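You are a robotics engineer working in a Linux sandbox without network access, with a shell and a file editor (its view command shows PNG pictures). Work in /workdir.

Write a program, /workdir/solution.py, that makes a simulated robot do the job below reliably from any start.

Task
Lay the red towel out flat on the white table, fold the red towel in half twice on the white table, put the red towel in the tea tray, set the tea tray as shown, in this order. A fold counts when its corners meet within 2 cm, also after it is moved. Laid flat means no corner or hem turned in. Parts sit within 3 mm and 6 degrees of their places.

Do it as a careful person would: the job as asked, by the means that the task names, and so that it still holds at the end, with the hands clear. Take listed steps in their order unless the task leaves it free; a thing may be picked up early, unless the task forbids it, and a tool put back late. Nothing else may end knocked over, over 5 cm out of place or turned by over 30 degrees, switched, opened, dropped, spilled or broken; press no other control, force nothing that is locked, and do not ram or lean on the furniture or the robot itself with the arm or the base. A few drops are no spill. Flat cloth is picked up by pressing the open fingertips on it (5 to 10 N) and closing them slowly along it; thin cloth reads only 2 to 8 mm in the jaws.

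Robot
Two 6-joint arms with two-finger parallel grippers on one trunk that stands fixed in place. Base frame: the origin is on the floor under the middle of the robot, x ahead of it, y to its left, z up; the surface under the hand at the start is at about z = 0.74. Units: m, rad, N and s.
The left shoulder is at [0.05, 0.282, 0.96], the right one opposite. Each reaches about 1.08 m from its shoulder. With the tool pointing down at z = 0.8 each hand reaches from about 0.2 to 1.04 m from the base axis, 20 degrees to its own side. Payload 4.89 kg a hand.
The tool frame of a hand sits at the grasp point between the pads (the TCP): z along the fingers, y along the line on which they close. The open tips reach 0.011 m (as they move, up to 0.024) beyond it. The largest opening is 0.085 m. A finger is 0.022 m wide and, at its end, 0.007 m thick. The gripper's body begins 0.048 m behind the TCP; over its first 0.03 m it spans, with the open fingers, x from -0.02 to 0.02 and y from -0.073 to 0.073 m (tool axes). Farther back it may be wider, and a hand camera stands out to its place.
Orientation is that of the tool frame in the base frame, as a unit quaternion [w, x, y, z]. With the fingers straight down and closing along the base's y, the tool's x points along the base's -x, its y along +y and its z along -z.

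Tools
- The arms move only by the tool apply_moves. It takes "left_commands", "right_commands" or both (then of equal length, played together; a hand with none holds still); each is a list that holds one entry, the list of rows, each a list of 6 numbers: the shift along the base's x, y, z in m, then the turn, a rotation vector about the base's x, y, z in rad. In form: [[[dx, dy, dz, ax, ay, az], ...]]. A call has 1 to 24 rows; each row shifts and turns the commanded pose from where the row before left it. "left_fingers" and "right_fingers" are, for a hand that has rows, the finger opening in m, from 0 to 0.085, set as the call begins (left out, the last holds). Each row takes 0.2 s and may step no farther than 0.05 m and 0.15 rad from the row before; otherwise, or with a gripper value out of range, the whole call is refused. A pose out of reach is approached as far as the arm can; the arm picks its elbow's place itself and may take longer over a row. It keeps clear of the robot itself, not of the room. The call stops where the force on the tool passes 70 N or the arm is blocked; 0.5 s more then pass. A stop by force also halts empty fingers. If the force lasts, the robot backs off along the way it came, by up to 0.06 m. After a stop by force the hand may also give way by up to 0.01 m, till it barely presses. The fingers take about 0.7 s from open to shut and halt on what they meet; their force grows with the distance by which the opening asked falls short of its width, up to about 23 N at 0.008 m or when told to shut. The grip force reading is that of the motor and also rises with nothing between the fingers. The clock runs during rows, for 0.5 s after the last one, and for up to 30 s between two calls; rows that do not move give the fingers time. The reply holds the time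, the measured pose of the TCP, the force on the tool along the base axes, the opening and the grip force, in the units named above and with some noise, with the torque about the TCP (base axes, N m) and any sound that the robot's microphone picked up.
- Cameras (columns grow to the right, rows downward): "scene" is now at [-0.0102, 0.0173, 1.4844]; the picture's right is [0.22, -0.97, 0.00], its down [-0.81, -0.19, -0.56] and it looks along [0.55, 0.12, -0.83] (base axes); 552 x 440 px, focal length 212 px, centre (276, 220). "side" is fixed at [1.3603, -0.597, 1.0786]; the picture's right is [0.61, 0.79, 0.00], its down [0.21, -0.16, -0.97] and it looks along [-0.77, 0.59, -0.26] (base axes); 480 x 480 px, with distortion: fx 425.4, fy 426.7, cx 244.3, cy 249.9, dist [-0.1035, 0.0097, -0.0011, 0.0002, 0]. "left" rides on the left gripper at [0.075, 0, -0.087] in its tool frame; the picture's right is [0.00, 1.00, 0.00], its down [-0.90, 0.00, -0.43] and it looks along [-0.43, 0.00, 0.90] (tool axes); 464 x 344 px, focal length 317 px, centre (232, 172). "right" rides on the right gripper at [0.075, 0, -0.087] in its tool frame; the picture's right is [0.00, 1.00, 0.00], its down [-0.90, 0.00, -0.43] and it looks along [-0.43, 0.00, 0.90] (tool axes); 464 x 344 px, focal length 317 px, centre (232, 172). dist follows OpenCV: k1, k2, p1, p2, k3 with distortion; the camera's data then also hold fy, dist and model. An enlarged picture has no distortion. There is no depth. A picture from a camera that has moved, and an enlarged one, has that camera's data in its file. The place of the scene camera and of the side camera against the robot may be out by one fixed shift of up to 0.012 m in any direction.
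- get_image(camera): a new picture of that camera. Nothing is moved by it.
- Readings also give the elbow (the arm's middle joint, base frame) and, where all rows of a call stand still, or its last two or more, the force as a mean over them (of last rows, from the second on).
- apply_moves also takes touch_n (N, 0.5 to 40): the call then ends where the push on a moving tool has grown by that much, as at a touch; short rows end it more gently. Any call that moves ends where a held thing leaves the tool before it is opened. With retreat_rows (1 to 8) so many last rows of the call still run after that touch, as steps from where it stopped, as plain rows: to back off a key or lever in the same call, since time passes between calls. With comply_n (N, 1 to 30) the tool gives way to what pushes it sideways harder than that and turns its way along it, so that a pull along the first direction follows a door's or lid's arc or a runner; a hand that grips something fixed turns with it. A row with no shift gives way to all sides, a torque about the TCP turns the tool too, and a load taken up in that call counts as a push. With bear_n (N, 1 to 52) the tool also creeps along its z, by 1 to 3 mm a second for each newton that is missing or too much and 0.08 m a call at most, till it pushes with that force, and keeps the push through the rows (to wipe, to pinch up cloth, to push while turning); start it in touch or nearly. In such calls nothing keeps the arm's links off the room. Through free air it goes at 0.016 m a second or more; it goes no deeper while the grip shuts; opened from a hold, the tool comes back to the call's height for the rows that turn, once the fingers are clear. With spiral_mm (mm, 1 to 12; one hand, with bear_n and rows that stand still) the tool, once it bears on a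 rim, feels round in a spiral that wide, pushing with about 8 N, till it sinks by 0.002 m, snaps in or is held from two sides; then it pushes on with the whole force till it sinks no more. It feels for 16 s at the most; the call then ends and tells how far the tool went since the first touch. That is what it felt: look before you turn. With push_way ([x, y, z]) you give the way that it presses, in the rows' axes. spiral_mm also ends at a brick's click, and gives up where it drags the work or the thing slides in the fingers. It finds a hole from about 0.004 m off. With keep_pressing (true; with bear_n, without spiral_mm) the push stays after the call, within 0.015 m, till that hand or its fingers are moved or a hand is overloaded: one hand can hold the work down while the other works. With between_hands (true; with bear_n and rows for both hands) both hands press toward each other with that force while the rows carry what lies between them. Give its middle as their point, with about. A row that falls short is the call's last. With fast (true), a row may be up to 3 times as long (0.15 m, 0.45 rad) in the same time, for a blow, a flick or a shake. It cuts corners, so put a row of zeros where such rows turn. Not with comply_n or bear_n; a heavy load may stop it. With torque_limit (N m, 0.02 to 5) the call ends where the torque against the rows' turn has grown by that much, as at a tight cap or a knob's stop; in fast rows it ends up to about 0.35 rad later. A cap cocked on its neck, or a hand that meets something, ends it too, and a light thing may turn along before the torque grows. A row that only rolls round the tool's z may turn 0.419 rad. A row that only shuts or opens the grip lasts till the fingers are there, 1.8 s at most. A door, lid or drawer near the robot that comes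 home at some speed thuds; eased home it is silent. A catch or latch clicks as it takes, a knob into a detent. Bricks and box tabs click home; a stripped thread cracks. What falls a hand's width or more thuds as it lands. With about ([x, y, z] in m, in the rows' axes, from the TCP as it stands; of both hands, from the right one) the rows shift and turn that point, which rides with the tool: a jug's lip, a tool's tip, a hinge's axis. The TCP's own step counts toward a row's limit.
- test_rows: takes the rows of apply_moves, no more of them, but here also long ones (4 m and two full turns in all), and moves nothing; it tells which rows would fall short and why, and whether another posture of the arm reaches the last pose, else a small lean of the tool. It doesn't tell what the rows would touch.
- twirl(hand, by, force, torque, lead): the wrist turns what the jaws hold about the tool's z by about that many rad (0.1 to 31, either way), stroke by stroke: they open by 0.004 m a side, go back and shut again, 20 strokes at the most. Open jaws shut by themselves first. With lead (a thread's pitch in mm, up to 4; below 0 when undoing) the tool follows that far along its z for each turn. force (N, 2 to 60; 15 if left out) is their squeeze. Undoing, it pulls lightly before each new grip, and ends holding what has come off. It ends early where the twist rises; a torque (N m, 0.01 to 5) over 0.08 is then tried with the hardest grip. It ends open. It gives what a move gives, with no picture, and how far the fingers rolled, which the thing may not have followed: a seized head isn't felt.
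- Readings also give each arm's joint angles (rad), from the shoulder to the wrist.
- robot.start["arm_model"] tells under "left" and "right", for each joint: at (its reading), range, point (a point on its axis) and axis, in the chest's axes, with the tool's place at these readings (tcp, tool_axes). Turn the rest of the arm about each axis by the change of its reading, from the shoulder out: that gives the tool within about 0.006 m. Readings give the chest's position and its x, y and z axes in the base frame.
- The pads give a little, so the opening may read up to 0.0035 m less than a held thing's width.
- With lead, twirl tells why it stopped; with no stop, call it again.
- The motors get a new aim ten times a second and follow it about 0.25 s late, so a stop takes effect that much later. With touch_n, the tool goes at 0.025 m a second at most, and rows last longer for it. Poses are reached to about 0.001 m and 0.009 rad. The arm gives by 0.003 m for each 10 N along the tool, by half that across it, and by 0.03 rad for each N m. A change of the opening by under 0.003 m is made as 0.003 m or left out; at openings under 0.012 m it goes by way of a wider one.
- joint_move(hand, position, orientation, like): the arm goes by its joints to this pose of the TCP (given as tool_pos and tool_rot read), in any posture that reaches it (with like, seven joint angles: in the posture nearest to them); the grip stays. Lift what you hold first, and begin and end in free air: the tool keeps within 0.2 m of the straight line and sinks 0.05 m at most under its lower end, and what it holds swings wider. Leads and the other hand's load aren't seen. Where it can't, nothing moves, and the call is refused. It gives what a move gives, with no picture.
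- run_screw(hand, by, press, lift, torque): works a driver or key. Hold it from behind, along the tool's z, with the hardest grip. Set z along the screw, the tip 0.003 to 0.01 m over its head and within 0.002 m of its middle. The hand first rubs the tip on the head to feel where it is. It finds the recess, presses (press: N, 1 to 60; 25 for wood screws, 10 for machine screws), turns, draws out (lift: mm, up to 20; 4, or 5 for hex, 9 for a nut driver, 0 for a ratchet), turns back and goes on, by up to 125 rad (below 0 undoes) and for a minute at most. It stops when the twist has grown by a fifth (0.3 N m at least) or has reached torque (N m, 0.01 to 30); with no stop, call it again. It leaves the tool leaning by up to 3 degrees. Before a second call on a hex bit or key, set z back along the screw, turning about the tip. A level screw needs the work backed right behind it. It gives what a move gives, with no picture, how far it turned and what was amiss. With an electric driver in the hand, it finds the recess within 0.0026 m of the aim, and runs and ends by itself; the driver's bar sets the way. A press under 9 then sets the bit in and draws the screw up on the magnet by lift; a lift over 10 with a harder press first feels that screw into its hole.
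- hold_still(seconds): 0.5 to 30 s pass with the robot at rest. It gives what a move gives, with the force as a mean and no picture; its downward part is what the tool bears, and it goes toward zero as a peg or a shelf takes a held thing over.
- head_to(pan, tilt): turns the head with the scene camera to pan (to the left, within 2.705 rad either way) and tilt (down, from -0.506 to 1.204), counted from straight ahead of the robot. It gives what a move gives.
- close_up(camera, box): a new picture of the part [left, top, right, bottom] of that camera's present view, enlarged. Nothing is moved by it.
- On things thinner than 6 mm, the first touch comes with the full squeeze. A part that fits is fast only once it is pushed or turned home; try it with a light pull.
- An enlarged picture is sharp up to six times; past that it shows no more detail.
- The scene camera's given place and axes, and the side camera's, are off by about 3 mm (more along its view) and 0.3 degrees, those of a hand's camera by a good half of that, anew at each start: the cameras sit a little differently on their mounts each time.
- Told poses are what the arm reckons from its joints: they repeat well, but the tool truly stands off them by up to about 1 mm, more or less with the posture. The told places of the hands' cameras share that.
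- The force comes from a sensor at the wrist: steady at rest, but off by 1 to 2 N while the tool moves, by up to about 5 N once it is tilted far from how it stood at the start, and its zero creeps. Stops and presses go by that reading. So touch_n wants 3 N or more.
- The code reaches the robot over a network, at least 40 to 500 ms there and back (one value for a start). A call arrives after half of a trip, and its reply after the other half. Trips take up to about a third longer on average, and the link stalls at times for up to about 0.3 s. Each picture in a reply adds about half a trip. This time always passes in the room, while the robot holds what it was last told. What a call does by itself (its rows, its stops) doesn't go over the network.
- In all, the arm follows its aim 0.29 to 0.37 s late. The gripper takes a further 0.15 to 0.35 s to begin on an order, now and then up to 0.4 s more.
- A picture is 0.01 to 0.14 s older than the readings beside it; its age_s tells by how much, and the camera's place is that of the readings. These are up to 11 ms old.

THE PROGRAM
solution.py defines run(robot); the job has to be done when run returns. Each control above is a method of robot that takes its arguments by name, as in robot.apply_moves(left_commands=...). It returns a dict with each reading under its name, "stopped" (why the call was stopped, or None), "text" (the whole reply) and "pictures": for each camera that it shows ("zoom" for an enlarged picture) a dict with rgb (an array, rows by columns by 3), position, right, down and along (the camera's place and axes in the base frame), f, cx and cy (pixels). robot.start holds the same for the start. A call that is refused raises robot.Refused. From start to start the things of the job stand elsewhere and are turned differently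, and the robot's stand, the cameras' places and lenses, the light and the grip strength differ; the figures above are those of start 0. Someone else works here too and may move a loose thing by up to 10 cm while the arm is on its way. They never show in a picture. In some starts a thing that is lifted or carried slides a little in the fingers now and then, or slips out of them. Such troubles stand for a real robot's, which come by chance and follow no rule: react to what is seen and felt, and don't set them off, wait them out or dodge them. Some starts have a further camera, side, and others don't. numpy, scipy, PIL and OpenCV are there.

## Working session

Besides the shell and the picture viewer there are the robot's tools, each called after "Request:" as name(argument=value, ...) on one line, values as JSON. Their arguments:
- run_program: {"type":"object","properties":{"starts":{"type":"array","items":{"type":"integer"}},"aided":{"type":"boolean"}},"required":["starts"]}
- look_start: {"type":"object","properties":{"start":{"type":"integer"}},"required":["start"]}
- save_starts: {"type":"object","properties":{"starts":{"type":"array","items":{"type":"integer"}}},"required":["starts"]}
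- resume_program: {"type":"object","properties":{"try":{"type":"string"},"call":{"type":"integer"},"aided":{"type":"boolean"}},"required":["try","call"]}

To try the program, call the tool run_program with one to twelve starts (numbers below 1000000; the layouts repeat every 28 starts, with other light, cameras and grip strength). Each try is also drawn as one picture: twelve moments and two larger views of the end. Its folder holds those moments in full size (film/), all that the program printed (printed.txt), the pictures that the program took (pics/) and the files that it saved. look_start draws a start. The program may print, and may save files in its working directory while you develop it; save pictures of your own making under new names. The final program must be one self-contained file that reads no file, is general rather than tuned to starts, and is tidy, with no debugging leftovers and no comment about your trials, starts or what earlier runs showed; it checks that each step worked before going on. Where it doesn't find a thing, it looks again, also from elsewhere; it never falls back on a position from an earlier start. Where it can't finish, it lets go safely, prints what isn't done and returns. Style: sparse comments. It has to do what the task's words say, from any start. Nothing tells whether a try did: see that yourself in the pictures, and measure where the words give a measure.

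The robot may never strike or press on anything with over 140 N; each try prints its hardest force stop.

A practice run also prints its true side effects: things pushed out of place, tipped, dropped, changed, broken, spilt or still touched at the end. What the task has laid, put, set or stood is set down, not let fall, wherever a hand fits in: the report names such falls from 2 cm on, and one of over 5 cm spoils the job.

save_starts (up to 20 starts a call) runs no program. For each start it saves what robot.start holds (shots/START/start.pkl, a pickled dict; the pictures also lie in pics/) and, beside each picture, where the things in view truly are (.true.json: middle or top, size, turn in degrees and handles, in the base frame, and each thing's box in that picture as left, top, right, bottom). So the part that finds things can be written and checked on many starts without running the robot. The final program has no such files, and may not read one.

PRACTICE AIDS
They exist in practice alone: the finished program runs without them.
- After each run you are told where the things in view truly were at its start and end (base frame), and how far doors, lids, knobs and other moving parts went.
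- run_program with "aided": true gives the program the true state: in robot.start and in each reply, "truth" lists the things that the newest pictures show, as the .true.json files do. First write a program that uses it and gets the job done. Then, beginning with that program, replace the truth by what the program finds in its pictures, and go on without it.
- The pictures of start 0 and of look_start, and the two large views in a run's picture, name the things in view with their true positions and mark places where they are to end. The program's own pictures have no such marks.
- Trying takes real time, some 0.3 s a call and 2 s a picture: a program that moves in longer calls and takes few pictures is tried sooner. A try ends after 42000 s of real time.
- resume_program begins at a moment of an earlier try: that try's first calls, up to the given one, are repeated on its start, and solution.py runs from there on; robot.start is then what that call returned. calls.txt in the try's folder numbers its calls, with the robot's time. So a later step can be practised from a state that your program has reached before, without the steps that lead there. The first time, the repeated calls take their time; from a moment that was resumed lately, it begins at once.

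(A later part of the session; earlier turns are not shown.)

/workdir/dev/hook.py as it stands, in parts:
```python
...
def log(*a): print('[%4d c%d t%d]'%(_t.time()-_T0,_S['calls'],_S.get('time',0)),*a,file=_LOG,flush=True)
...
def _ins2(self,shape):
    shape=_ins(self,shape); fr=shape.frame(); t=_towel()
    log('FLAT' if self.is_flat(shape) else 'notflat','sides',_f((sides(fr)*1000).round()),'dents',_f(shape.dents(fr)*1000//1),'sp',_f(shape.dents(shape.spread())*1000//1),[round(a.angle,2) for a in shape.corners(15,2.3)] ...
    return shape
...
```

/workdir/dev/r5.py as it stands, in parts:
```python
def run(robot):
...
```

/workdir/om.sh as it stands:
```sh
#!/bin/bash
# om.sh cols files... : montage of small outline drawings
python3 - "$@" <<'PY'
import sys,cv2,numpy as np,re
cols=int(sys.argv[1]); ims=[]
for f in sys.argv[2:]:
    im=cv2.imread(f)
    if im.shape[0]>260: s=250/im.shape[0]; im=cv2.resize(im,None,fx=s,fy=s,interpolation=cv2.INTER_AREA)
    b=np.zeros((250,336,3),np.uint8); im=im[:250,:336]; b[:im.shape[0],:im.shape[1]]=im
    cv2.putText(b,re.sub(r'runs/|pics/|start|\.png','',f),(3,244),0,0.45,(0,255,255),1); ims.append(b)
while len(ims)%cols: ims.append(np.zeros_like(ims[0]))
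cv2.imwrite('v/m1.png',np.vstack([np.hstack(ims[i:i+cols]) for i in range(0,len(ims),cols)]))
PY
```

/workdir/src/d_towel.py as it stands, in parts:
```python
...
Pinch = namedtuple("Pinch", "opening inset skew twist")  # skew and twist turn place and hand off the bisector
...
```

Request:
run_program(starts=[100,102,103,106,107,109,110,111,113,114], aided=true)

```text
start 100: the program ran to its end; ended at 295 s after 101 calls; force stops 0; side effects: none; picture: runs/051_start100/film.png
truly, at the start (base frame, m): red towel middle [0.93, -0.049, 0.768], its own corners [[0.955, -0.044, 0.741], [1.036, -0.049, 0.741], [0.87, -0.022, 0.755], [0.772, -0.105, 0.743]], 17% lying open; white table top [0.87, 0.085, 0.74], turned 0.0 degrees; tea tray top [0.395, -0.138, 0.744], turned 0.0 degrees; glass holder middle [0.347, 0.111, 0.755], turned -88.0 degrees; gold-rimmed tea glass middle [0.256, 0.119, 0.78], turned 77.0 degrees; glass holder middle [0.444, 0.107, 0.755], turned 107.0 degrees; gold-rimmed tea glass middle [0.365, 0.206, 0.78], turned -4.0 degrees; glass holder middle [0.552, 0.2, 0.755], turned 160.0 degrees; gold-rimmed tea glass middle [0.446, 0.199, 0.78], turned -6.0 degrees; sugar shaker middle [0.528, 0.112, 0.772], turned -17.0 degrees; tea tray leaflet middle [0.44, 0.344, 0.873], turned 0.0 degrees; tea tray middle [0.395, -0.095, 0.752], turned 0.0 degrees; upholstery button middle [0.52, 0.5, 0.806], turned 90.0 degrees; button press lever middle [0.375, 0.582, 1.125], turned to -0.0 degrees (shut 0.0, open 80.0); button press ram middle [0.36, 0.55, 0.896], slid to 0.0 (shut 0.0, open 0.042); upholstery button middle [0.52, 0.545, 0.806], turned 90.0 degrees
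truly, at the end (base frame, m): red towel middle [0.394, -0.135, 0.749], its own corners [[0.505, -0.075, 0.745], [0.506, -0.064, 0.748], [0.503, -0.05, 0.745], [0.502, -0.066, 0.745]], 27% lying open; white table top [0.87, 0.085, 0.74], turned 0.0 degrees; tea tray top [0.395, -0.138, 0.744], turned 0.0 degrees; glass holder middle [0.347, 0.111, 0.755], turned -88.0 degrees; gold-rimmed tea glass middle [0.256, 0.119, 0.78], turned 77.0 degrees; glass holder middle [0.444, 0.107, 0.755], turned 107.0 degrees; gold-rimmed tea glass middle [0.365, 0.206, 0.78], turned -4.0 degrees; glass holder middle [0.552, 0.2, 0.755], turned 160.0 degrees; gold-rimmed tea glass middle [0.446, 0.199, 0.78], turned -6.0 degrees; sugar shaker middle [0.528, 0.112, 0.772], turned -17.0 degrees; tea tray leaflet middle [0.44, 0.344, 0.873], turned 0.0 degrees; tea tray middle [0.395, -0.095, 0.752], turned 0.0 degrees; button press lever middle [0.375, 0.582, 1.125], turned to -0.0 degrees (shut 0.0, open 80.0); upholstery button middle [0.52, 0.5, 0.806], turned 90.0 degrees; upholstery button middle [0.52, 0.545, 0.806], turned 90.0 degrees; button press ram middle [0.36, 0.55, 0.896], slid to 0.0 (shut 0.0, open 0.042)
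truly, parts that move: button press lever turns from 0 (shut) to 80 (open) degrees: -0 at the start, -0 to -0 on the way, -0 at the end; button press ram slides from 0 (shut) to 42 (open) mm: 0 at the start, 0 to 0 on the way, 0 at the end

start 102: the program ran to its end; ended at 458 s after 171 calls; force stops 0; side effects: none; picture: runs/051_start102/film.png
truly, at the start (base frame, m): red towel middle [0.93, -0.049, 0.768], its own corners [[0.955, -0.044, 0.741], [1.036, -0.049, 0.741], [0.87, -0.022, 0.755], [0.772, -0.105, 0.743]], 17% lying open; white table top [0.87, 0.085, 0.74], turned 0.0 degrees; tea tray top [0.395, -0.138, 0.744], turned 0.0 degrees; glass holder middle [0.252, 0.124, 0.755], turned 74.0 degrees; gold-rimmed tea glass middle [0.269, 0.2, 0.78], turned 6.0 degrees; glass holder middle [0.35, 0.123, 0.755], turned 100.0 degrees; gold-rimmed tea glass middle [0.444, 0.203, 0.78], turned -96.0 degrees; glass holder middle [0.429, 0.112, 0.755], turned -79.0 degrees; gold-rimmed tea glass middle [0.518, 0.192, 0.78], turned 86.0 degrees; sugar shaker middle [0.518, 0.107, 0.772], turned 83.0 degrees; tea tray leaflet middle [0.44, 0.344, 0.873], turned 0.0 degrees; upholstery button middle [0.52, 0.5, 0.806], turned 90.0 degrees; upholstery button middle [0.52, 0.545, 0.806], turned 90.0 degrees; fixings tray middle [0.66, 0.57, 0.82], turned 90.0 degrees; hex nut middle [0.641, 0.582, 0.809], turned 91.0 degrees; button press ram middle [0.36, 0.55, 0.896], slid to 0.0 (shut 0.0, open 0.042)
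truly, at the end (base frame, m): red towel middle [0.399, -0.165, 0.757], its own corners [[0.283, -0.256, 0.743], [0.483, -0.133, 0.767], [0.512, -0.166, 0.787], [0.559, -0.128, 0.779]], 27% lying open; white table top [0.87, 0.085, 0.74], turned 0.0 degrees; tea tray top [0.395, -0.138, 0.744], turned 0.0 degrees; glass holder middle [0.252, 0.124, 0.755], turned 74.0 degrees; gold-rimmed tea glass middle [0.269, 0.2, 0.78], turned 6.0 degrees; glass holder middle [0.35, 0.123, 0.755], turned 100.0 degrees; gold-rimmed tea glass middle [0.444, 0.203, 0.78], turned -96.0 degrees; glass holder middle [0.429, 0.112, 0.755], turned -79.0 degrees; gold-rimmed tea glass middle [0.518, 0.192, 0.78], turned 86.0 degrees; sugar shaker middle [0.518, 0.107, 0.772], turned 83.0 degrees; tea tray leaflet middle [0.44, 0.344, 0.873], turned 0.0 degrees; tea tray middle [0.395, -0.095, 0.752], turned 0.0 degrees; button press lever middle [0.375, 0.582, 1.125], turned to -0.0 degrees (shut 0.0, open 80.0); upholstery button middle [0.52, 0.5, 0.806], turned 90.0 degrees; upholstery button middle [0.52, 0.545, 0.806], turned 90.0 degrees; button press ram middle [0.36, 0.55, 0.896], slid to 0.0 (shut 0.0, open 0.042)
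truly, parts that move: button press ram slides from 0 (shut) to 42 (open) mm: 0 at the start, 0 to 0 on the way, 0 at the end; button press lever turns from 0 (shut) to 80 (open) degrees: -0 at the start, -0 to -0 on the way, -0 at the end

start 103: the program ran to its end; ended at 426 s after 177 calls; force stops 0; side effects: none; picture: runs/051_start103/film.png
truly, at the start (base frame, m): red towel middle [0.93, -0.049, 0.768], its own corners [[0.955, -0.044, 0.741], [1.036, -0.049, 0.741], [0.87, -0.022, 0.755], [0.772, -0.105, 0.743]], 17% lying open; white table top [0.87, 0.085, 0.74], turned 0.0 degrees; tea tray top [0.395, -0.138, 0.744], turned 0.0 degrees; glass holder middle [0.247, 0.101, 0.755], turned 1.0 degrees; gold-rimmed tea glass middle [0.284, 0.184, 0.78], turned -70.0 degrees; glass holder middle [0.314, 0.096, 0.755], turned -7.0 degrees; gold-rimmed tea glass middle [0.433, 0.187, 0.78], turned -9.0 degrees; glass holder middle [0.462, 0.103, 0.755], turned -99.0 degrees; gold-rimmed tea glass middle [0.53, 0.188, 0.78], turned -102.0 degrees; sugar shaker middle [0.55, 0.113, 0.772], turned -7.0 degrees; tea tray leaflet middle [0.445, 0.334, 0.873], turned 1.0 degrees; button press lever middle [0.375, 0.582, 1.125], turned to -0.0 degrees (shut 0.0, open 80.0); upholstery button middle [0.52, 0.5, 0.806], turned 90.0 degrees; button press ram middle [0.36, 0.55, 0.896], slid to 0.0 (shut 0.0, open 0.042); upholstery button middle [0.52, 0.545, 0.806], turned 90.0 degrees; hex nut middle [0.64, 0.544, 0.809], turned 90.0 degrees
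truly, at the end (base frame, m): red towel middle [0.398, -0.146, 0.749], its own corners [[0.508, -0.064, 0.746], [0.505, -0.073, 0.751], [0.499, -0.072, 0.767], [0.51, -0.097, 0.745]], 26% lying open; white table top [0.87, 0.085, 0.74], turned 0.0 degrees; tea tray top [0.395, -0.138, 0.744], turned 0.0 degrees; glass holder middle [0.247, 0.101, 0.755], turned 1.0 degrees; gold-rimmed tea glass middle [0.284, 0.184, 0.78], turned -70.0 degrees; glass holder middle [0.314, 0.096, 0.755], turned -7.0 degrees; gold-rimmed tea glass middle [0.433, 0.187, 0.78], turned -9.0 degrees; glass holder middle [0.462, 0.103, 0.755], turned -99.0 degrees; gold-rimmed tea glass middle [0.53, 0.188, 0.78], turned -102.0 degrees; sugar shaker middle [0.55, 0.113, 0.772], turned -7.0 degrees; tea tray leaflet middle [0.449, 0.349, 0.873], turned 3.0 degrees; tea tray middle [0.395, -0.095, 0.752], turned 0.0 degrees; button press lever middle [0.375, 0.582, 1.125], turned to -0.0 degrees (shut 0.0, open 80.0); upholstery button middle [0.52, 0.5, 0.806], turned 90.0 degrees; hex nut middle [0.64, 0.544, 0.809], turned 90.0 degrees; upholstery button middle [0.52, 0.545, 0.806], turned 90.0 degrees
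truly, parts that move: button press lever turns from 0 (shut) to 80 (open) degrees: -0 at the start, -0 to -0 on the way, -0 at the end; button press ram slides from 0 (shut) to 42 (open) mm: 0 at the start, 0 to 0 on the way, 0 at the end

start 106: the program ran to its end; ended at 418 s after 179 calls; force stops 0; side effects: tt towel is still touched; picture: runs/051_start106/film.png
truly, at the start (base frame, m): red towel middle [0.93, -0.049, 0.768], its own corners [[0.955, -0.044, 0.741], [1.036, -0.049, 0.741], [0.87, -0.022, 0.755], [0.772, -0.105, 0.743]], 17% lying open; white table top [0.87, 0.085, 0.74], turned 0.0 degrees; tea tray top [0.395, -0.138, 0.744], turned 0.0 degrees; glass holder middle [0.264, 0.103, 0.755], turned -176.0 degrees; gold-rimmed tea glass middle [0.271, 0.193, 0.78], turned 71.0 degrees; glass holder middle [0.343, 0.104, 0.755], turned -116.0 degrees; gold-rimmed tea glass middle [0.366, 0.184, 0.78], turned 11.0 degrees; glass holder middle [0.437, 0.134, 0.755], turned 6.0 degrees; gold-rimmed tea glass middle [0.51, 0.191, 0.78], turned -180.0 degrees; sugar shaker middle [0.537, 0.097, 0.772], turned 6.0 degrees; tea tray leaflet middle [0.44, 0.344, 0.873], turned 0.0 degrees; upholstery button middle [0.52, 0.5, 0.806], turned 90.0 degrees; fixings tray middle [0.66, 0.57, 0.82], turned 90.0 degrees; upholstery button middle [0.52, 0.545, 0.806], turned 90.0 degrees; tea tray middle [0.395, -0.095, 0.752], turned 0.0 degrees; upholstery button middle [0.52, 0.59, 0.806], turned 90.0 degrees
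truly, at the end (base frame, m): red towel middle [0.823, 0.019, 0.826], its own corners [[0.672, 0.078, 0.741], [0.984, 0.074, 0.744], [0.99, -0.035, 0.742], [0.675, -0.057, 0.741]], 28% lying open; white table top [0.87, 0.085, 0.74], turned 0.0 degrees; tea tray top [0.395, -0.138, 0.744], turned 0.0 degrees; glass holder middle [0.264, 0.103, 0.755], turned -176.0 degrees; gold-rimmed tea glass middle [0.271, 0.193, 0.78], turned 71.0 degrees; glass holder middle [0.343, 0.104, 0.755], turned -116.0 degrees; gold-rimmed tea glass middle [0.366, 0.184, 0.78], turned 11.0 degrees; glass holder middle [0.437, 0.134, 0.755], turned 6.0 degrees; gold-rimmed tea glass middle [0.51, 0.191, 0.78], turned -180.0 degrees; sugar shaker middle [0.537, 0.097, 0.772], turned 6.0 degrees; tea tray middle [0.395, -0.095, 0.752], turned 0.0 degrees; tea tray leaflet middle [0.44, 0.344, 0.873], turned 0.0 degrees

start 107: the program ran to its end; ended at 288 s after 101 calls; force stops 0; side effects: none; picture: runs/051_start107/film.png
truly, at the start (base frame, m): red towel middle [0.93, -0.049, 0.768], its own corners [[0.955, -0.044, 0.741], [1.036, -0.049, 0.741], [0.87, -0.022, 0.755], [0.772, -0.105, 0.743]], 17% lying open; white table top [0.87, 0.085, 0.74], turned 0.0 degrees; tea tray top [0.395, -0.138, 0.744], turned 0.0 degrees; glass holder middle [0.268, 0.097, 0.755], turned -76.0 degrees; gold-rimmed tea glass middle [0.28, 0.192, 0.78], turned 0.0 degrees; glass holder middle [0.353, 0.095, 0.755], turned 0.0 degrees; gold-rimmed tea glass middle [0.354, 0.183, 0.78], turned 2.0 degrees; glass holder middle [0.448, 0.11, 0.755], turned -128.0 degrees; gold-rimmed tea glass middle [0.452, 0.189, 0.78], turned -6.0 degrees; sugar shaker middle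 [0.533, 0.149, 0.772], turned 74.0 degrees; tea tray leaflet middle [0.448, 0.333, 0.873], turned 0.0 degrees; upholstery button middle [0.52, 0.5, 0.806], turned 90.0 degrees; button press lever middle [0.375, 0.582, 1.125], turned to -0.0 degrees (shut 0.0, open 80.0); button press ram middle [0.36, 0.55, 0.896], slid to 0.0 (shut 0.0, open 0.042); upholstery button middle [0.52, 0.545, 0.806], turned 90.0 degrees; tea tray middle [0.395, -0.095, 0.752], turned 0.0 degrees
truly, at the end (base frame, m): red towel middle [0.395, -0.139, 0.751], its own corners [[0.516, -0.076, 0.745], [0.496, -0.063, 0.749], [0.496, -0.062, 0.747], [0.503, -0.065, 0.745]], 25% lying open; white table top [0.87, 0.085, 0.74], turned 0.0 degrees; tea tray top [0.395, -0.138, 0.744], turned 0.0 degrees; glass holder middle [0.268, 0.097, 0.755], turned -76.0 degrees; gold-rimmed tea glass middle [0.28, 0.192, 0.78], turned 0.0 degrees; glass holder middle [0.353, 0.095, 0.755], turned 0.0 degrees; gold-rimmed tea glass middle [0.354, 0.183, 0.78], turned 2.0 degrees; glass holder middle [0.448, 0.11, 0.755], turned -128.0 degrees; gold-rimmed tea glass middle [0.452, 0.189, 0.78], turned -6.0 degrees; sugar shaker middle [0.533, 0.149, 0.772], turned 74.0 degrees; tea tray leaflet middle [0.448, 0.335, 0.873], turned 0.0 degrees; tea tray middle [0.395, -0.095, 0.752], turned 0.0 degrees; button press lever middle [0.375, 0.582, 1.125], turned to -0.0 degrees (shut 0.0, open 80.0); upholstery button middle [0.52, 0.5, 0.806], turned 90.0 degrees; upholstery button middle [0.52, 0.545, 0.806], turned 90.0 degrees; button press ram middle [0.36, 0.55, 0.896], slid to 0.0 (shut 0.0, open 0.042)
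truly, parts that move: button press lever turns from 0 (shut) to 80 (open) degrees: -0 at the start, -0 to -0 on the way, -0 at the end; button press ram slides from 0 (shut) to 42 (open) mm: 0 at the start, 0 to 0 on the way, 0 at the end

start 109: the program ran to its end; ended at 753 s after 296 calls; force stops 0; side effects: none; picture: runs/051_start109/film.png
truly, at the start (base frame, m): red towel middle [0.93, -0.049, 0.768], its own corners [[0.955, -0.044, 0.741], [1.036, -0.049, 0.741], [0.87, -0.022, 0.755], [0.772, -0.105, 0.743]], 17% lying open; white table top [0.87, 0.085, 0.74], turned 0.0 degrees; tea tray top [0.395, -0.138, 0.744], turned 0.0 degrees; glass holder middle [0.276, 0.1, 0.755], turned -98.0 degrees; gold-rimmed tea glass middle [0.275, 0.182, 0.78], turned 151.0 degrees; glass holder middle [0.375, 0.094, 0.755], turned 5.0 degrees; gold-rimmed tea glass middle [0.369, 0.188, 0.78], turned -82.0 degrees; glass holder middle [0.492, 0.096, 0.755], turned -11.0 degrees; gold-rimmed tea glass middle [0.456, 0.189, 0.78], turned 13.0 degrees; sugar shaker middle [0.539, 0.18, 0.772], turned -68.0 degrees; tea tray middle [0.395, -0.095, 0.752], turned 0.0 degrees; tea tray leaflet middle [0.468, 0.341, 0.873], turned 0.0 degrees; fixings tray middle [0.66, 0.57, 0.82], turned 90.0 degrees; upholstery button middle [0.52, 0.545, 0.806], turned 90.0 degrees; hex nut middle [0.641, 0.582, 0.809], turned 91.0 degrees; button press lever middle [0.375, 0.582, 1.125], turned to -0.0 degrees (shut 0.0, open 80.0)
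truly, at the end (base frame, m): red towel middle [0.919, -0.022, 0.743], its own corners [[1.079, 0.19, 0.744], [0.798, 0.169, 0.743], [0.771, -0.249, 0.741], [1.077, -0.238, 0.741]], 91% lying open; white table top [0.87, 0.085, 0.74], turned 0.0 degrees; tea tray top [0.395, -0.138, 0.744], turned 0.0 degrees; glass holder middle [0.276, 0.1, 0.755], turned -98.0 degrees; gold-rimmed tea glass middle [0.275, 0.182, 0.78], turned 151.0 degrees; glass holder middle [0.375, 0.094, 0.755], turned 5.0 degrees; gold-rimmed tea glass middle [0.369, 0.188, 0.78], turned -82.0 degrees; glass holder middle [0.492, 0.096, 0.755], turned -11.0 degrees; gold-rimmed tea glass middle [0.456, 0.189, 0.78], turned 13.0 degrees; sugar shaker middle [0.539, 0.18, 0.772], turned -68.0 degrees; purple t-shirt middle [1.346, -0.089, 0.79], its own corners (two of the hem, then the upper outer ends) [[1.304, 0.069, 0.788], [1.396, 0.067, 0.789], [1.447, -0.036, 0.789], [1.246, -0.032, 0.789]], the middle of its top edge [1.35, 0.094, 0.781], 29% lying open; folded purple t-shirt middle [1.341, -0.073, 0.769], turned 1.0 degrees; folded purple t-shirt middle [1.348, -0.055, 0.749], turned -1.0 degrees
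truly, parts that move: button press lever turns from 0 (shut) to 80 (open) degrees: -0 at the start, -0 to -0 on the way, -0 at the end; button press ram slides from 0 (shut) to 42 (open) mm: 0 at the start, 0 to 0 on the way, 0 at the end

start 110: the program ran to its end; ended at 332 s after 127 calls; force stops 0; side effects: none; picture: runs/051_start110/film.png
truly, at the start (base frame, m): red towel middle [0.93, -0.049, 0.768], its own corners [[0.955, -0.044, 0.741], [1.036, -0.049, 0.741], [0.87, -0.022, 0.755], [0.772, -0.105, 0.743]], 17% lying open; white table top [0.87, 0.085, 0.74], turned 0.0 degrees; tea tray top [0.395, -0.138, 0.744], turned 0.0 degrees; glass holder middle [0.288, 0.114, 0.755], turned -3.0 degrees; gold-rimmed tea glass middle [0.283, 0.198, 0.78], turned -164.0 degrees; glass holder middle [0.366, 0.104, 0.755], turned 1.0 degrees; gold-rimmed tea glass middle [0.368, 0.187, 0.78], turned 48.0 degrees; glass holder middle [0.435, 0.098, 0.755], turned 2.0 degrees; gold-rimmed tea glass middle [0.441, 0.179, 0.78], turned 3.0 degrees; sugar shaker middle [0.526, 0.164, 0.772], turned 147.0 degrees; tea tray leaflet middle [0.44, 0.344, 0.873], turned 0.0 degrees; upholstery button middle [0.52, 0.5, 0.806], turned 90.0 degrees; tea tray middle [0.395, -0.095, 0.752], turned 0.0 degrees; upholstery button middle [0.52, 0.545, 0.806], turned 90.0 degrees; fixings tray middle [0.66, 0.57, 0.82], turned 90.0 degrees; hex nut middle [0.641, 0.582, 0.809], turned 91.0 degrees
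truly, at the end (base frame, m): red towel middle [0.932, -0.005, 0.747], its own corners [[1.09, -0.206, 0.747], [0.785, -0.214, 0.752], [0.837, 0.227, 0.744], [1.059, 0.195, 0.754]], 77% lying open; white table top [0.87, 0.085, 0.74], turned 0.0 degrees; tea tray top [0.395, -0.138, 0.744], turned 0.0 degrees; glass holder middle [0.288, 0.114, 0.755], turned -3.0 degrees; gold-rimmed tea glass middle [0.283, 0.198, 0.78], turned -164.0 degrees; glass holder middle [0.366, 0.104, 0.755], turned 1.0 degrees; gold-rimmed tea glass middle [0.368, 0.187, 0.78], turned 48.0 degrees; glass holder middle [0.435, 0.098, 0.755], turned 2.0 degrees; gold-rimmed tea glass middle [0.441, 0.179, 0.78], turned 3.0 degrees; sugar shaker middle [0.526, 0.164, 0.772], turned 147.0 degrees; purple t-shirt middle [1.346, -0.089, 0.79], its own corners (two of the hem, then the upper outer ends) [[1.304, 0.069, 0.788], [1.396, 0.067, 0.789], [1.447, -0.036, 0.789], [1.246, -0.032, 0.789]], the middle of its top edge [1.35, 0.094, 0.781], 29% lying open; folded purple t-shirt middle [1.341, -0.073, 0.769], turned 1.0 degrees; folded purple t-shirt middle [1.348, -0.055, 0.749], turned -1.0 degrees
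truly, parts that move: button press lever turns from 0 (shut) to 80 (open) degrees: -0 at the start, -0 to -0 on the way, -0 at the end; button press ram slides from 0 (shut) to 42 (open) mm: 0 at the start, 0 to 0 on the way, 0 at the end
Trying again: the towel slipped out of the fingers

start 111: the program ran to its end; ended at 313 s after 124 calls; force stops 0; side effects: none; picture: runs/051_start111/film.png
truly, at the start (base frame, m): red towel middle [0.93, -0.049, 0.768], its own corners [[0.955, -0.044, 0.741], [1.036, -0.049, 0.741], [0.87, -0.022, 0.755], [0.772, -0.105, 0.743]], 17% lying open; white table top [0.87, 0.085, 0.74], turned 0.0 degrees; tea tray top [0.395, -0.138, 0.744], turned 0.0 degrees; glass holder middle [0.252, 0.1, 0.755], turned 113.0 degrees; gold-rimmed tea glass middle [0.28, 0.192, 0.78], turned 0.0 degrees; glass holder middle [0.356, 0.118, 0.755], turned 53.0 degrees; gold-rimmed tea glass middle [0.36, 0.192, 0.78], turned 0.0 degrees; glass holder middle [0.443, 0.101, 0.755], turned 6.0 degrees; gold-rimmed tea glass middle [0.44, 0.192, 0.78], turned 0.0 degrees; sugar shaker middle [0.529, 0.169, 0.772], turned -14.0 degrees; hex nut middle [0.686, 0.509, 0.809], turned 93.0 degrees; hex nut middle [0.641, 0.511, 0.809], turned 89.0 degrees; hex nut middle [0.686, 0.545, 0.809], turned 92.0 degrees; hex nut middle [0.64, 0.544, 0.809], turned 90.0 degrees; fixings tray middle [0.66, 0.57, 0.82], turned 90.0 degrees; hex nut middle [0.684, 0.58, 0.809], turned 92.0 degrees
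truly, at the end (base frame, m): red towel middle [0.396, -0.144, 0.748], its own corners [[0.511, -0.085, 0.745], [0.508, -0.073, 0.748], [0.496, -0.053, 0.745], [0.508, -0.079, 0.745]], 27% lying open; white table top [0.87, 0.085, 0.74], turned 0.0 degrees; tea tray top [0.395, -0.138, 0.744], turned 0.0 degrees; glass holder middle [0.252, 0.1, 0.755], turned 113.0 degrees; gold-rimmed tea glass middle [0.28, 0.192, 0.78], turned 0.0 degrees; glass holder middle [0.356, 0.118, 0.755], turned 53.0 degrees; gold-rimmed tea glass middle [0.36, 0.192, 0.78], turned 0.0 degrees; glass holder middle [0.443, 0.101, 0.755], turned 6.0 degrees; gold-rimmed tea glass middle [0.44, 0.192, 0.78], turned 0.0 degrees; sugar shaker middle [0.529, 0.169, 0.772], turned -14.0 degrees; tea tray middle [0.395, -0.095, 0.752], turned 0.0 degrees; tea tray leaflet middle [0.439, 0.34, 0.873], turned -1.0 degrees; button press lever middle [0.375, 0.582, 1.125], turned to -0.0 degrees (shut 0.0, open 80.0); upholstery button middle [0.52, 0.5, 0.806], turned 90.0 degrees; hex nut middle [0.64, 0.544, 0.809], turned 90.0 degrees; upholstery button middle [0.52, 0.545, 0.806], turned 90.0 degrees
truly, parts that move: button press lever turns from 0 (shut) to 80 (open) degrees: -0 at the start, -0 to -0 on the way, -0 at the end

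start 113: the program ran to its end; ended at 282 s after 116 calls; force stops 0; side effects: none; picture: runs/051_start113/film.png
truly, at the start (base frame, m): red towel middle [0.93, -0.049, 0.768], its own corners [[0.955, -0.044, 0.741], [1.036, -0.049, 0.741], [0.87, -0.022, 0.755], [0.772, -0.105, 0.743]], 17% lying open; white table top [0.87, 0.085, 0.74], turned 0.0 degrees; tea tray top [0.395, -0.138, 0.744], turned 0.0 degrees; glass holder middle [0.262, 0.101, 0.755], turned 26.0 degrees; gold-rimmed tea glass middle [0.239, 0.189, 0.78], turned -7.0 degrees; glass holder middle [0.365, 0.111, 0.755], turned 13.0 degrees; gold-rimmed tea glass middle [0.326, 0.189, 0.78], turned -16.0 degrees; glass holder middle [0.444, 0.099, 0.755], turned 1.0 degrees; gold-rimmed tea glass middle [0.447, 0.189, 0.78], turned 50.0 degrees; sugar shaker middle [0.519, 0.099, 0.772], turned -3.0 degrees; tea tray leaflet middle [0.44, 0.344, 0.873], turned 0.0 degrees; upholstery button middle [0.52, 0.5, 0.806], turned 90.0 degrees; upholstery button middle [0.52, 0.545, 0.806], turned 90.0 degrees; button press ram middle [0.36, 0.55, 0.896], slid to 0.0 (shut 0.0, open 0.042); fixings tray middle [0.66, 0.57, 0.82], turned 90.0 degrees; tea tray middle [0.395, -0.095, 0.752], turned 0.0 degrees
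truly, at the end (base frame, m): red towel middle [0.93, -0.025, 0.744], its own corners [[0.794, 0.198, 0.741], [1.062, 0.17, 0.759], [1.053, -0.167, 0.742], [0.805, -0.116, 0.746]], 76% lying open; white table top [0.87, 0.085, 0.74], turned 0.0 degrees; tea tray top [0.395, -0.138, 0.744], turned 0.0 degrees; glass holder middle [0.262, 0.101, 0.755], turned 26.0 degrees; gold-rimmed tea glass middle [0.239, 0.189, 0.78], turned -7.0 degrees; glass holder middle [0.365, 0.111, 0.755], turned 13.0 degrees; gold-rimmed tea glass middle [0.326, 0.189, 0.78], turned -16.0 degrees; glass holder middle [0.444, 0.099, 0.755], turned 1.0 degrees; gold-rimmed tea glass middle [0.447, 0.189, 0.78], turned 50.0 degrees; sugar shaker middle [0.519, 0.099, 0.772], turned -3.0 degrees; purple t-shirt middle [1.346, -0.089, 0.79], its own corners (two of the hem, then the upper outer ends) [[1.304, 0.069, 0.788], [1.396, 0.067, 0.789], [1.447, -0.036, 0.789], [1.246, -0.032, 0.789]], the middle of its top edge [1.35, 0.094, 0.781], 29% lying open; folded purple t-shirt middle [1.341, -0.073, 0.769], turned 1.0 degrees; folded purple t-shirt middle [1.348, -0.055, 0.749], turned -1.0 degrees
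truly, parts that move: button press ram slides from 0 (shut) to 42 (open) mm: 0 at the start, 0 to 0 on the way, 0 at the end; button press lever turns from 0 (shut) to 80 (open) degrees: -0 at the start, -0 to -0 on the way, -0 at the end

start 114: the program ran to its end; ended at 297 s after 125 calls; force stops 0; side effects: none; picture: runs/051_start114/film.png
truly, at the start (base frame, m): red towel middle [0.93, -0.099, 0.768], its own corners [[0.955, -0.094, 0.741], [1.036, -0.099, 0.741], [0.87, -0.072, 0.755], [0.772, -0.155, 0.743]], 17% lying open; white table top [0.87, 0.035, 0.74], turned 0.0 degrees; tea tray top [0.395, -0.188, 0.744], turned 0.0 degrees; glass holder middle [0.251, 0.057, 0.755], turned -169.0 degrees; gold-rimmed tea glass middle [0.256, 0.137, 0.78], turned 135.0 degrees; glass holder middle [0.344, 0.059, 0.755], turned -13.0 degrees; gold-rimmed tea glass middle [0.34, 0.137, 0.78], turned -141.0 degrees; glass holder middle [0.415, 0.14, 0.755], turned -179.0 degrees; gold-rimmed tea glass middle [0.523, 0.148, 0.78], turned -92.0 degrees; sugar shaker middle [0.516, 0.071, 0.772], turned 171.0 degrees; hex nut middle [0.686, 0.458, 0.809], turned 93.0 degrees; hex nut middle [0.642, 0.46, 0.809], turned 89.0 degrees; hex nut middle [0.686, 0.495, 0.809], turned 92.0 degrees; hex nut middle [0.64, 0.493, 0.809], turned 90.0 degrees; fixings tray middle [0.66, 0.52, 0.82], turned 90.0 degrees; hex nut middle [0.685, 0.53, 0.809], turned 92.0 degrees
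truly, at the end (base frame, m): red towel middle [0.378, -0.197, 0.753], its own corners [[0.47, -0.109, 0.745], [0.502, -0.134, 0.745], [0.488, -0.117, 0.75], [0.46, -0.117, 0.747]], 25% lying open; white table top [0.87, 0.035, 0.74], turned 0.0 degrees; tea tray top [0.395, -0.188, 0.744], turned 0.0 degrees; glass holder middle [0.251, 0.057, 0.755], turned -169.0 degrees; gold-rimmed tea glass middle [0.256, 0.137, 0.78], turned 135.0 degrees; glass holder middle [0.344, 0.059, 0.755], turned -13.0 degrees; gold-rimmed tea glass middle [0.34, 0.137, 0.78], turned -141.0 degrees; glass holder middle [0.415, 0.14, 0.755], turned -179.0 degrees; gold-rimmed tea glass middle [0.523, 0.148, 0.78], turned -92.0 degrees; sugar shaker middle [0.516, 0.071, 0.772], turned 171.0 degrees; tea tray leaflet middle [0.442, 0.309, 0.873], turned 1.0 degrees; tea tray middle [0.395, -0.145, 0.752], turned 0.0 degrees; button press lever middle [0.375, 0.532, 1.125], turned to -0.0 degrees (shut 0.0, open 80.0); upholstery button middle [0.52, 0.45, 0.806], turned 90.0 degrees; upholstery button middle [0.52, 0.495, 0.806], turned 90.0 degrees; fixings tray middle [0.66, 0.52, 0.82], turned 90.0 degrees
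truly, parts that move: button press lever turns from 0 (shut) to 80 (open) degrees: -0 at the start, -0 to -0 on the way, -0 at the end
```

```bash
cd /workdir; cat > brief.sh <<'E'
#!/bin/bash
for d in runs/$1_start*; do echo "## ${d#*start}"; grep -E "PARAM|flat|FLAT|> lay_by|> open|> untuck|> smooth|> let_go|! |FOLD|SLID|END|IN |TEA" $d/log.txt | sed -E 's/^\[ *[0-9]* (c[0-9]*) t[0-9]*\]/\1/; s/> lay_by_//; s/\.0([],])/\1/g; s/, /,/g; s/(untuck .).*,.*,.*\] /\1 /; s/ O\([0-9.]*\)//; s/Pinch.*inset=//; s/ \[[0-9.,]*\]$//; s/notflat sides/no/; s/ dents / /; s/ sp \[[0-9,]*\]//; s/ None//; s/ at \[[^]]*\] sides//' | cut -c1-130 | tr '\n' '|'; echo; done
E
chmod +x brief.sh; ./brief.sh 051
```

```text
## 100
c0 PARAM 0.062,skew=0,twist=0.0)|c2 > open_out|c30 far_hem|c45 near_hem|c60 FLAT sides [313,444,315,461] [2,1,3,2] [np.float32(1.51),np.float32(1.55),np.float32(1.72),np.float32(1.74)]|c72 FOLD [223,314,227,314] [3,1,2,1] top 0.754 D 8 3 316 316 318 314|c84 FOLD [163,230,146,226] [7,1,1,1] top 0.767 D 8 15 12 18 25 9|c91 SLID [160,217,148,225] [9,2,2,2] top 0.767 D 9 13 14 18 26 7|c101 IN [222,151,226,153] [4,3,2,10] top 0.771 D 9 14 11 16 25 5|
## 102
c0 PARAM 0.062,skew=0,twist=0.0)|c2 > open_out|c30 near_hem|c50 far_hem|c65 near_hem|c80 no [307,449,314,406] [8,7,3,4] [np.float32(1.54),np.float32(1.6),np.float32(1.8),np.float32(1.88)]|c80 > untuck r 0.02334|c93 no [327,461,315,336] [0,20,3,3] [np.float32(1.59),np.float32(1.72),np.float32(1.8),np.float32(2.0)]|c93 > smooth 0|c103 no [294,444,304,363] [21,24,5,5] [np.float32(1.7),np.float32(1.85),np.float32(1.97),np.float32(2.01)]|c103 > untuck l 0.04064|c116 no [309,435,285,371] [10,14,4,35] [np.float32(1.56),np.float32(1.63),np.float32(1.74),np.float32(2.01)]|c116 > smooth 3|c126 FLAT sides [318,445,310,452] [4,1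,2,2] [np.float32(1.61),np.float32(1.77),np.float32(1.95),np.float32(2.11)]|c142 FOLD [244,330,221,311] [3,14,2,2] top 0.759 D 41 19 314 315 301 329|c154 FOLD [226,265,169,232] [4,77,11,13] top 0.78 D 116 146 6 62 148 117|c161 SLID [243,292,168,235] [4,98,16,13] top 0.775 D 128 169 10 61 162 137|c171 IN [256,145,267,187] [23,32,24,10] top 0.797 D 306 48 236 60 249 77|
## 103
c0 PARAM 0.05,skew=0,twist=0.0)|c2 > open_out|c37 far_hem|c45 > open_out|c73 far_hem|c88 near_hem|c103 no [316,397,287,407] [3,2,4,5] [np.float32(1.56),np.float32(1.73),np.float32(1.78),np.float32(2.0),np.float32(2.03)]|c103 > smooth 1|c113 no [304,409,314,436] [6,1,3,9] [np.float32(1.44),np.float32(1.64),np.float32(1.82),np.float32(1.9)]|c113 > untuck l 0.03169|c126 no [313,426,303,451] [2,4,52,5] [np.float32(1.47),np.float32(1.55),np.float32(1.73),np.float32(1.92),np.float32(2.23),np.floa|c126 > smooth 2|c136 FLAT sides [312,447,315,451] [1,1,2,3] [np.float32(1.44),np.float32(1.69),np.float32(1.78),np.float32(1.79)]|c148 FOLD [223,318,220,310] [2,1,2,1] top 0.751 D 10 10 316 311 320 307|c160 FOLD [153,225,148,222] [1,2,2,1] top 0.759 D 23 9 10 16 14 13|c167 SLID [153,215,149,218] [1,4,1,1] top 0.758 D 27 9 10 25 14 19|c177 IN [225,155,223,152] [1,4,1,7] top 0.774 D 33 17 10 35 24 25|
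## 106
c0 PARAM 0.05,skew=0,twist=0.0)|c2 > open_out|c37 near_hem|c56 near_hem|c76 far_hem|c91 near_hem|c106 no [317,442,298,437] [3,2,8,19] [np.float32(1.12),np.float32(1.59),np.float32(1.66)]|c106 > untuck l 0.0339|c119 no [319,444,273,426] [6,2,8,26] [np.float32(1.68),np.float32(1.69),np.float32(1.71),np.float32(1.8)]|c119 > smooth 3|c129 no [301,441,277,427] [3,1,4,13] [np.float32(1.66),np.float32(1.73),np.float32(1.8)]|c129 > smooth 0|c139 no [316,450,302,449] [1,1,2,14] [np.float32(1.58),np.float32(1.7),np.float32(1.83),np.float32(2.2)]|c139 > untuck l 0.01837|c152 no [317,450,283,425] [7,1,3,25] [np.float32(1.26),np.float32(1.54),np.float32(1.73),np.float32(1.8)]|c152 > smooth 3|c162 no [311,450,276,425] [1,1,2,3] [np.float32(1.54),np.float32(1.75),np.float32(1.79),np.float32(1.87)]|c162 > smooth 2|c172 FLAT sides [314,450,301,447] [1,1,1,2] [np.float32(1.59),np.float32(1.76),np.float32(1.84),np.float32(2.01)]|c178 END the left hand fell short|
## 107
c0 PARAM 0.062,skew=0,twist=0.0)|c2 > open_out|c30 far_hem|c45 near_hem|c60 FLAT sides [317,448,316,459] [2,1,2,2] [np.float32(1.71),np.float32(1.74),np.float32(1.74),np.float32(1.79)]|c72 FOLD [226,316,225,316] [1,1,2,1] top 0.759 D 8 10 316 317 322 311|c84 FOLD [154,238,144,232] [2,8,0,8] top 0.764 D 11 4 18 8 19 7|c91 SLID [161,228,143,233] [8,3,0,6] top 0.764 D 21 4 28 9 27 8|c101 IN [231,145,245,151] [16,1,15,4] top 0.776 D 17 2 24 7 24 8|
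## 109
c0 PARAM 0.062,skew=0,twist=0.0)|c2 > open_out|c30 far_hem|c45 near_hem|c60 no [299,446,320,452] [11,1,2,3] [np.float32(1.62),np.float32(1.69),np.float32(1.76),np.float32(1.8)]|c60 > smooth 0|c70 no [296,444,310,441] [13,3,2,3] [np.float32(1.57),np.float32(1.76),np.float32(1.8),np.float32(1.84)]|c70 > smooth 3|c80 no [313,448,316,453] [14,1,4,4] [np.float32(1.45),np.float32(1.73),np.float32(1.78),np.float32(1.8)]|c80 > smooth 0|c90 no [300,445,308,438] [12,2,2,3] [np.float32(1.6),np.float32(1.78),np.float32(1.86),np.float32(1.9)]|c90 > smooth 3|c100 no [314,449,315,452] [13,2,2,4] [np.float32(1.69),np.float32(1.74),np.float32(1.82),np.float32(1.98)]|c100 > untuck r 0.01221|c113 no [293,450,319,414] [45,6,2,2] [np.float32(1.75),np.float32(1.78),np.float32(1.88)]|c113 > smooth 0|c123 no [268,434,301,432] [3,3,3,3] [np.float32(1.71),np.float32(1.9),np.float32(2.04),np.float32(2.06)]|c130 far_hem|c152 near_hem|c167 no [313,449,310,444] [3,1,4,20] [np.float32(1.66),np.float32(1.75),np.float32(1.97),np.float32(2.22)]|c167 > untuck l 0.02666|c180 no [313,453,294,428] [5,2,6,51] [np.float32(1.69),np.float32(1.73),np.float32(1.8),np.float32(1.95)]|c180 > smooth 3|c190 no [312,451,311,453] [2,1,1,16] [np.float32(1.65),np.float32(1.81),np.float32(1.82),np.float32(2.22)]|c190 > untuck l 0.01144|c203 no [316,463,303,420] [6,1,12,23] [np.float32(1.59),np.float32(1.8),np.float32(1.89),np.float32(2.16)]|c203 > smooth 3|c213 no [308,452,314,452] [4,1,2,15] [np.float32(1.6),np.float32(1.71),np.float32(1.72),np.float32(2.11)]|c213 > untuck l 0.009695|c226 no [315,463,303,415] [6,1,12,21] [np.float32(1.73),np.float32(1.78),np.float32(1.87),np.float32(2.17)]|c226 > smooth 3|c236 no [308,450,311,452] [3,1,1,15] [np.float32(1.7),np.float32(1.83),np.float32(2.03),np.float32(2.2)]|c236 >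 untuck l 0.01008|c249 no [311,461,306,415] [3,1,12,27] [np.float32(1.7),np.float32(1.73),np.float32(1.76),np.float32(2.15)]|c249 > smooth 3|c259 no [307,451,312,449] [3,1,1,15] [np.float32(1.64),np.float32(1.81),np.float32(1.88)]|c259 > untuck l 0.009723|c272 no [308,449,305,446] [10,1,3,61] [np.float32(1.72),np.float32(1.81),np.float32(1.94),np.float32(2.1),np.float32(2.13)]|c272 > smooth 3|c282 no [303,449,302,452] [19,1,2,20] [np.float32(1.76),np.float32(1.81),np.float32(1.82)]|c289 far_hem|c295 END the towel does not lie flat|
## 110
c0 PARAM 0.062,skew=0,twist=0.0)|c2 > open_out|c30 far_hem|c45 near_hem|c48 ! stretch the towel slipped out of the fingers|c48 ! lay_by_near_hem the towel slipped out of the fingers|c48 > let_go|c53 > open_out [0.74,-0.03]|c81 near_hem|c100 near_hem|c120 far_hem|c126 END the towel does not lie flat|
## 111
c0 PARAM 0.05,skew=0,twist=0.0)|c2 > open_out|c30 far_hem|c45 near_hem|c60 no [312,446,311,452] [1,11,1,3] [np.float32(1.74),np.float32(1.8),np.float32(1.94),np.float32(1.98)]|c60 > untuck r 0.01161|c73 no [309,446,310,453] [3,70,1,2] [np.float32(1.74),np.float32(1.79),np.float32(2.0),np.float32(2.11)]|c73 > smooth 1|c83 FLAT sides [306,450,301,449] [2,2,2,2] [np.float32(1.71),np.float32(1.77),np.float32(1.85),np.float32(2.11)]|c95 FOLD [223,314,224,309] [2,2,3,2] top 0.759 D 3 13 316 316 317 315|c107 FOLD [168,229,150,227] [4,15,5,7] top 0.762 D 7 23 13 25 32 11|c114 SLID [167,224,151,225] [5,10,4,8] top 0.762 D 7 22 23 31 36 16|c124 IN [228,160,229,147] [1,2,13,7] top 0.763 D 6 23 12 28 35 6|
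## 113
c0 PARAM 0.05,skew=0,twist=0.0)|c2 > open_out|c32 far_hem|c47 near_hem|c67 far_hem|c82 near_hem|c109 far_hem|c115 END the towel does not lie flat|
## 114
c0 PARAM 0.062,skew=0,twist=0.0)|c2 > open_out|c30 far_hem|c45 near_hem|c61 no [309,454,312,450] [18,2,1,2] [np.float32(1.54),np.float32(1.63),np.float32(1.78)]|c61 > untuck r 0.01785|c74 no [312,447,303,452] [8,1,1,2] [np.float32(1.48),np.float32(1.58),np.float32(1.74),np.float32(1.81)]|c74 > smooth 0|c84 FLAT sides [316,448,301,455] [4,2,2,2] [np.float32(1.66),np.float32(1.71),np.float32(1.81),np.float32(1.82)]|c96 FOLD [227,336,224,307] [1,0,20,6] top 0.77 D 18 28 318 314 332 300|c108 FOLD [156,255,137,234] [4,14,14,3] top 0.773 D 9 26 41 17 20 37|c115 SLID [155,256,143,234] [3,16,12,3] top 0.768 D 9 25 42 16 20 37|c125 IN [230,162,225,154] [13,2,14,6] top 0.783 D 12 22 40 28 20 45|
```

```bash
cd /workdir && sed -i 's/\[round(a.angle,2) for a in/[round(float(a.angle),2) for a in/' dev/hook.py && python3 - <<'E'
import glob,re,subprocess
fs=[]
for s in (100,107,109,114,110,111,113,103):
    L=sorted(glob.glob('runs/051_start%d/o_*.png'%s))
    log=open('runs/051_start%d/log.txt'%s).read()
    ones=[f for f in L if f.endswith('_1.png')]
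    k={103:3,113:3}.get(s,3)
    fs+=[ones[k],ones[k+1]]
print(fs)
subprocess.run(['./om.sh','4']+fs)
E
```

```text
['runs/051_start100/o_007_1.png', 'runs/051_start100/o_010_1.png', 'runs/051_start107/o_007_1.png', 'runs/051_start107/o_010_1.png', 'runs/051_start109/o_007_1.png', 'runs/051_start109/o_010_1.png', 'runs/051_start114/o_007_1.png', 'runs/051_start114/o_010_1.png', 'runs/051_start110/o_007_1.png', 'runs/051_start110/o_010_1.png', 'runs/051_start111/o_007_1.png', 'runs/051_start111/o_010_1.png', 'runs/051_start113/o_008_1.png', 'runs/051_start113/o_011_1.png', 'runs/051_start103/o_008_1.png', 'runs/051_start103/o_010_1.png']
```

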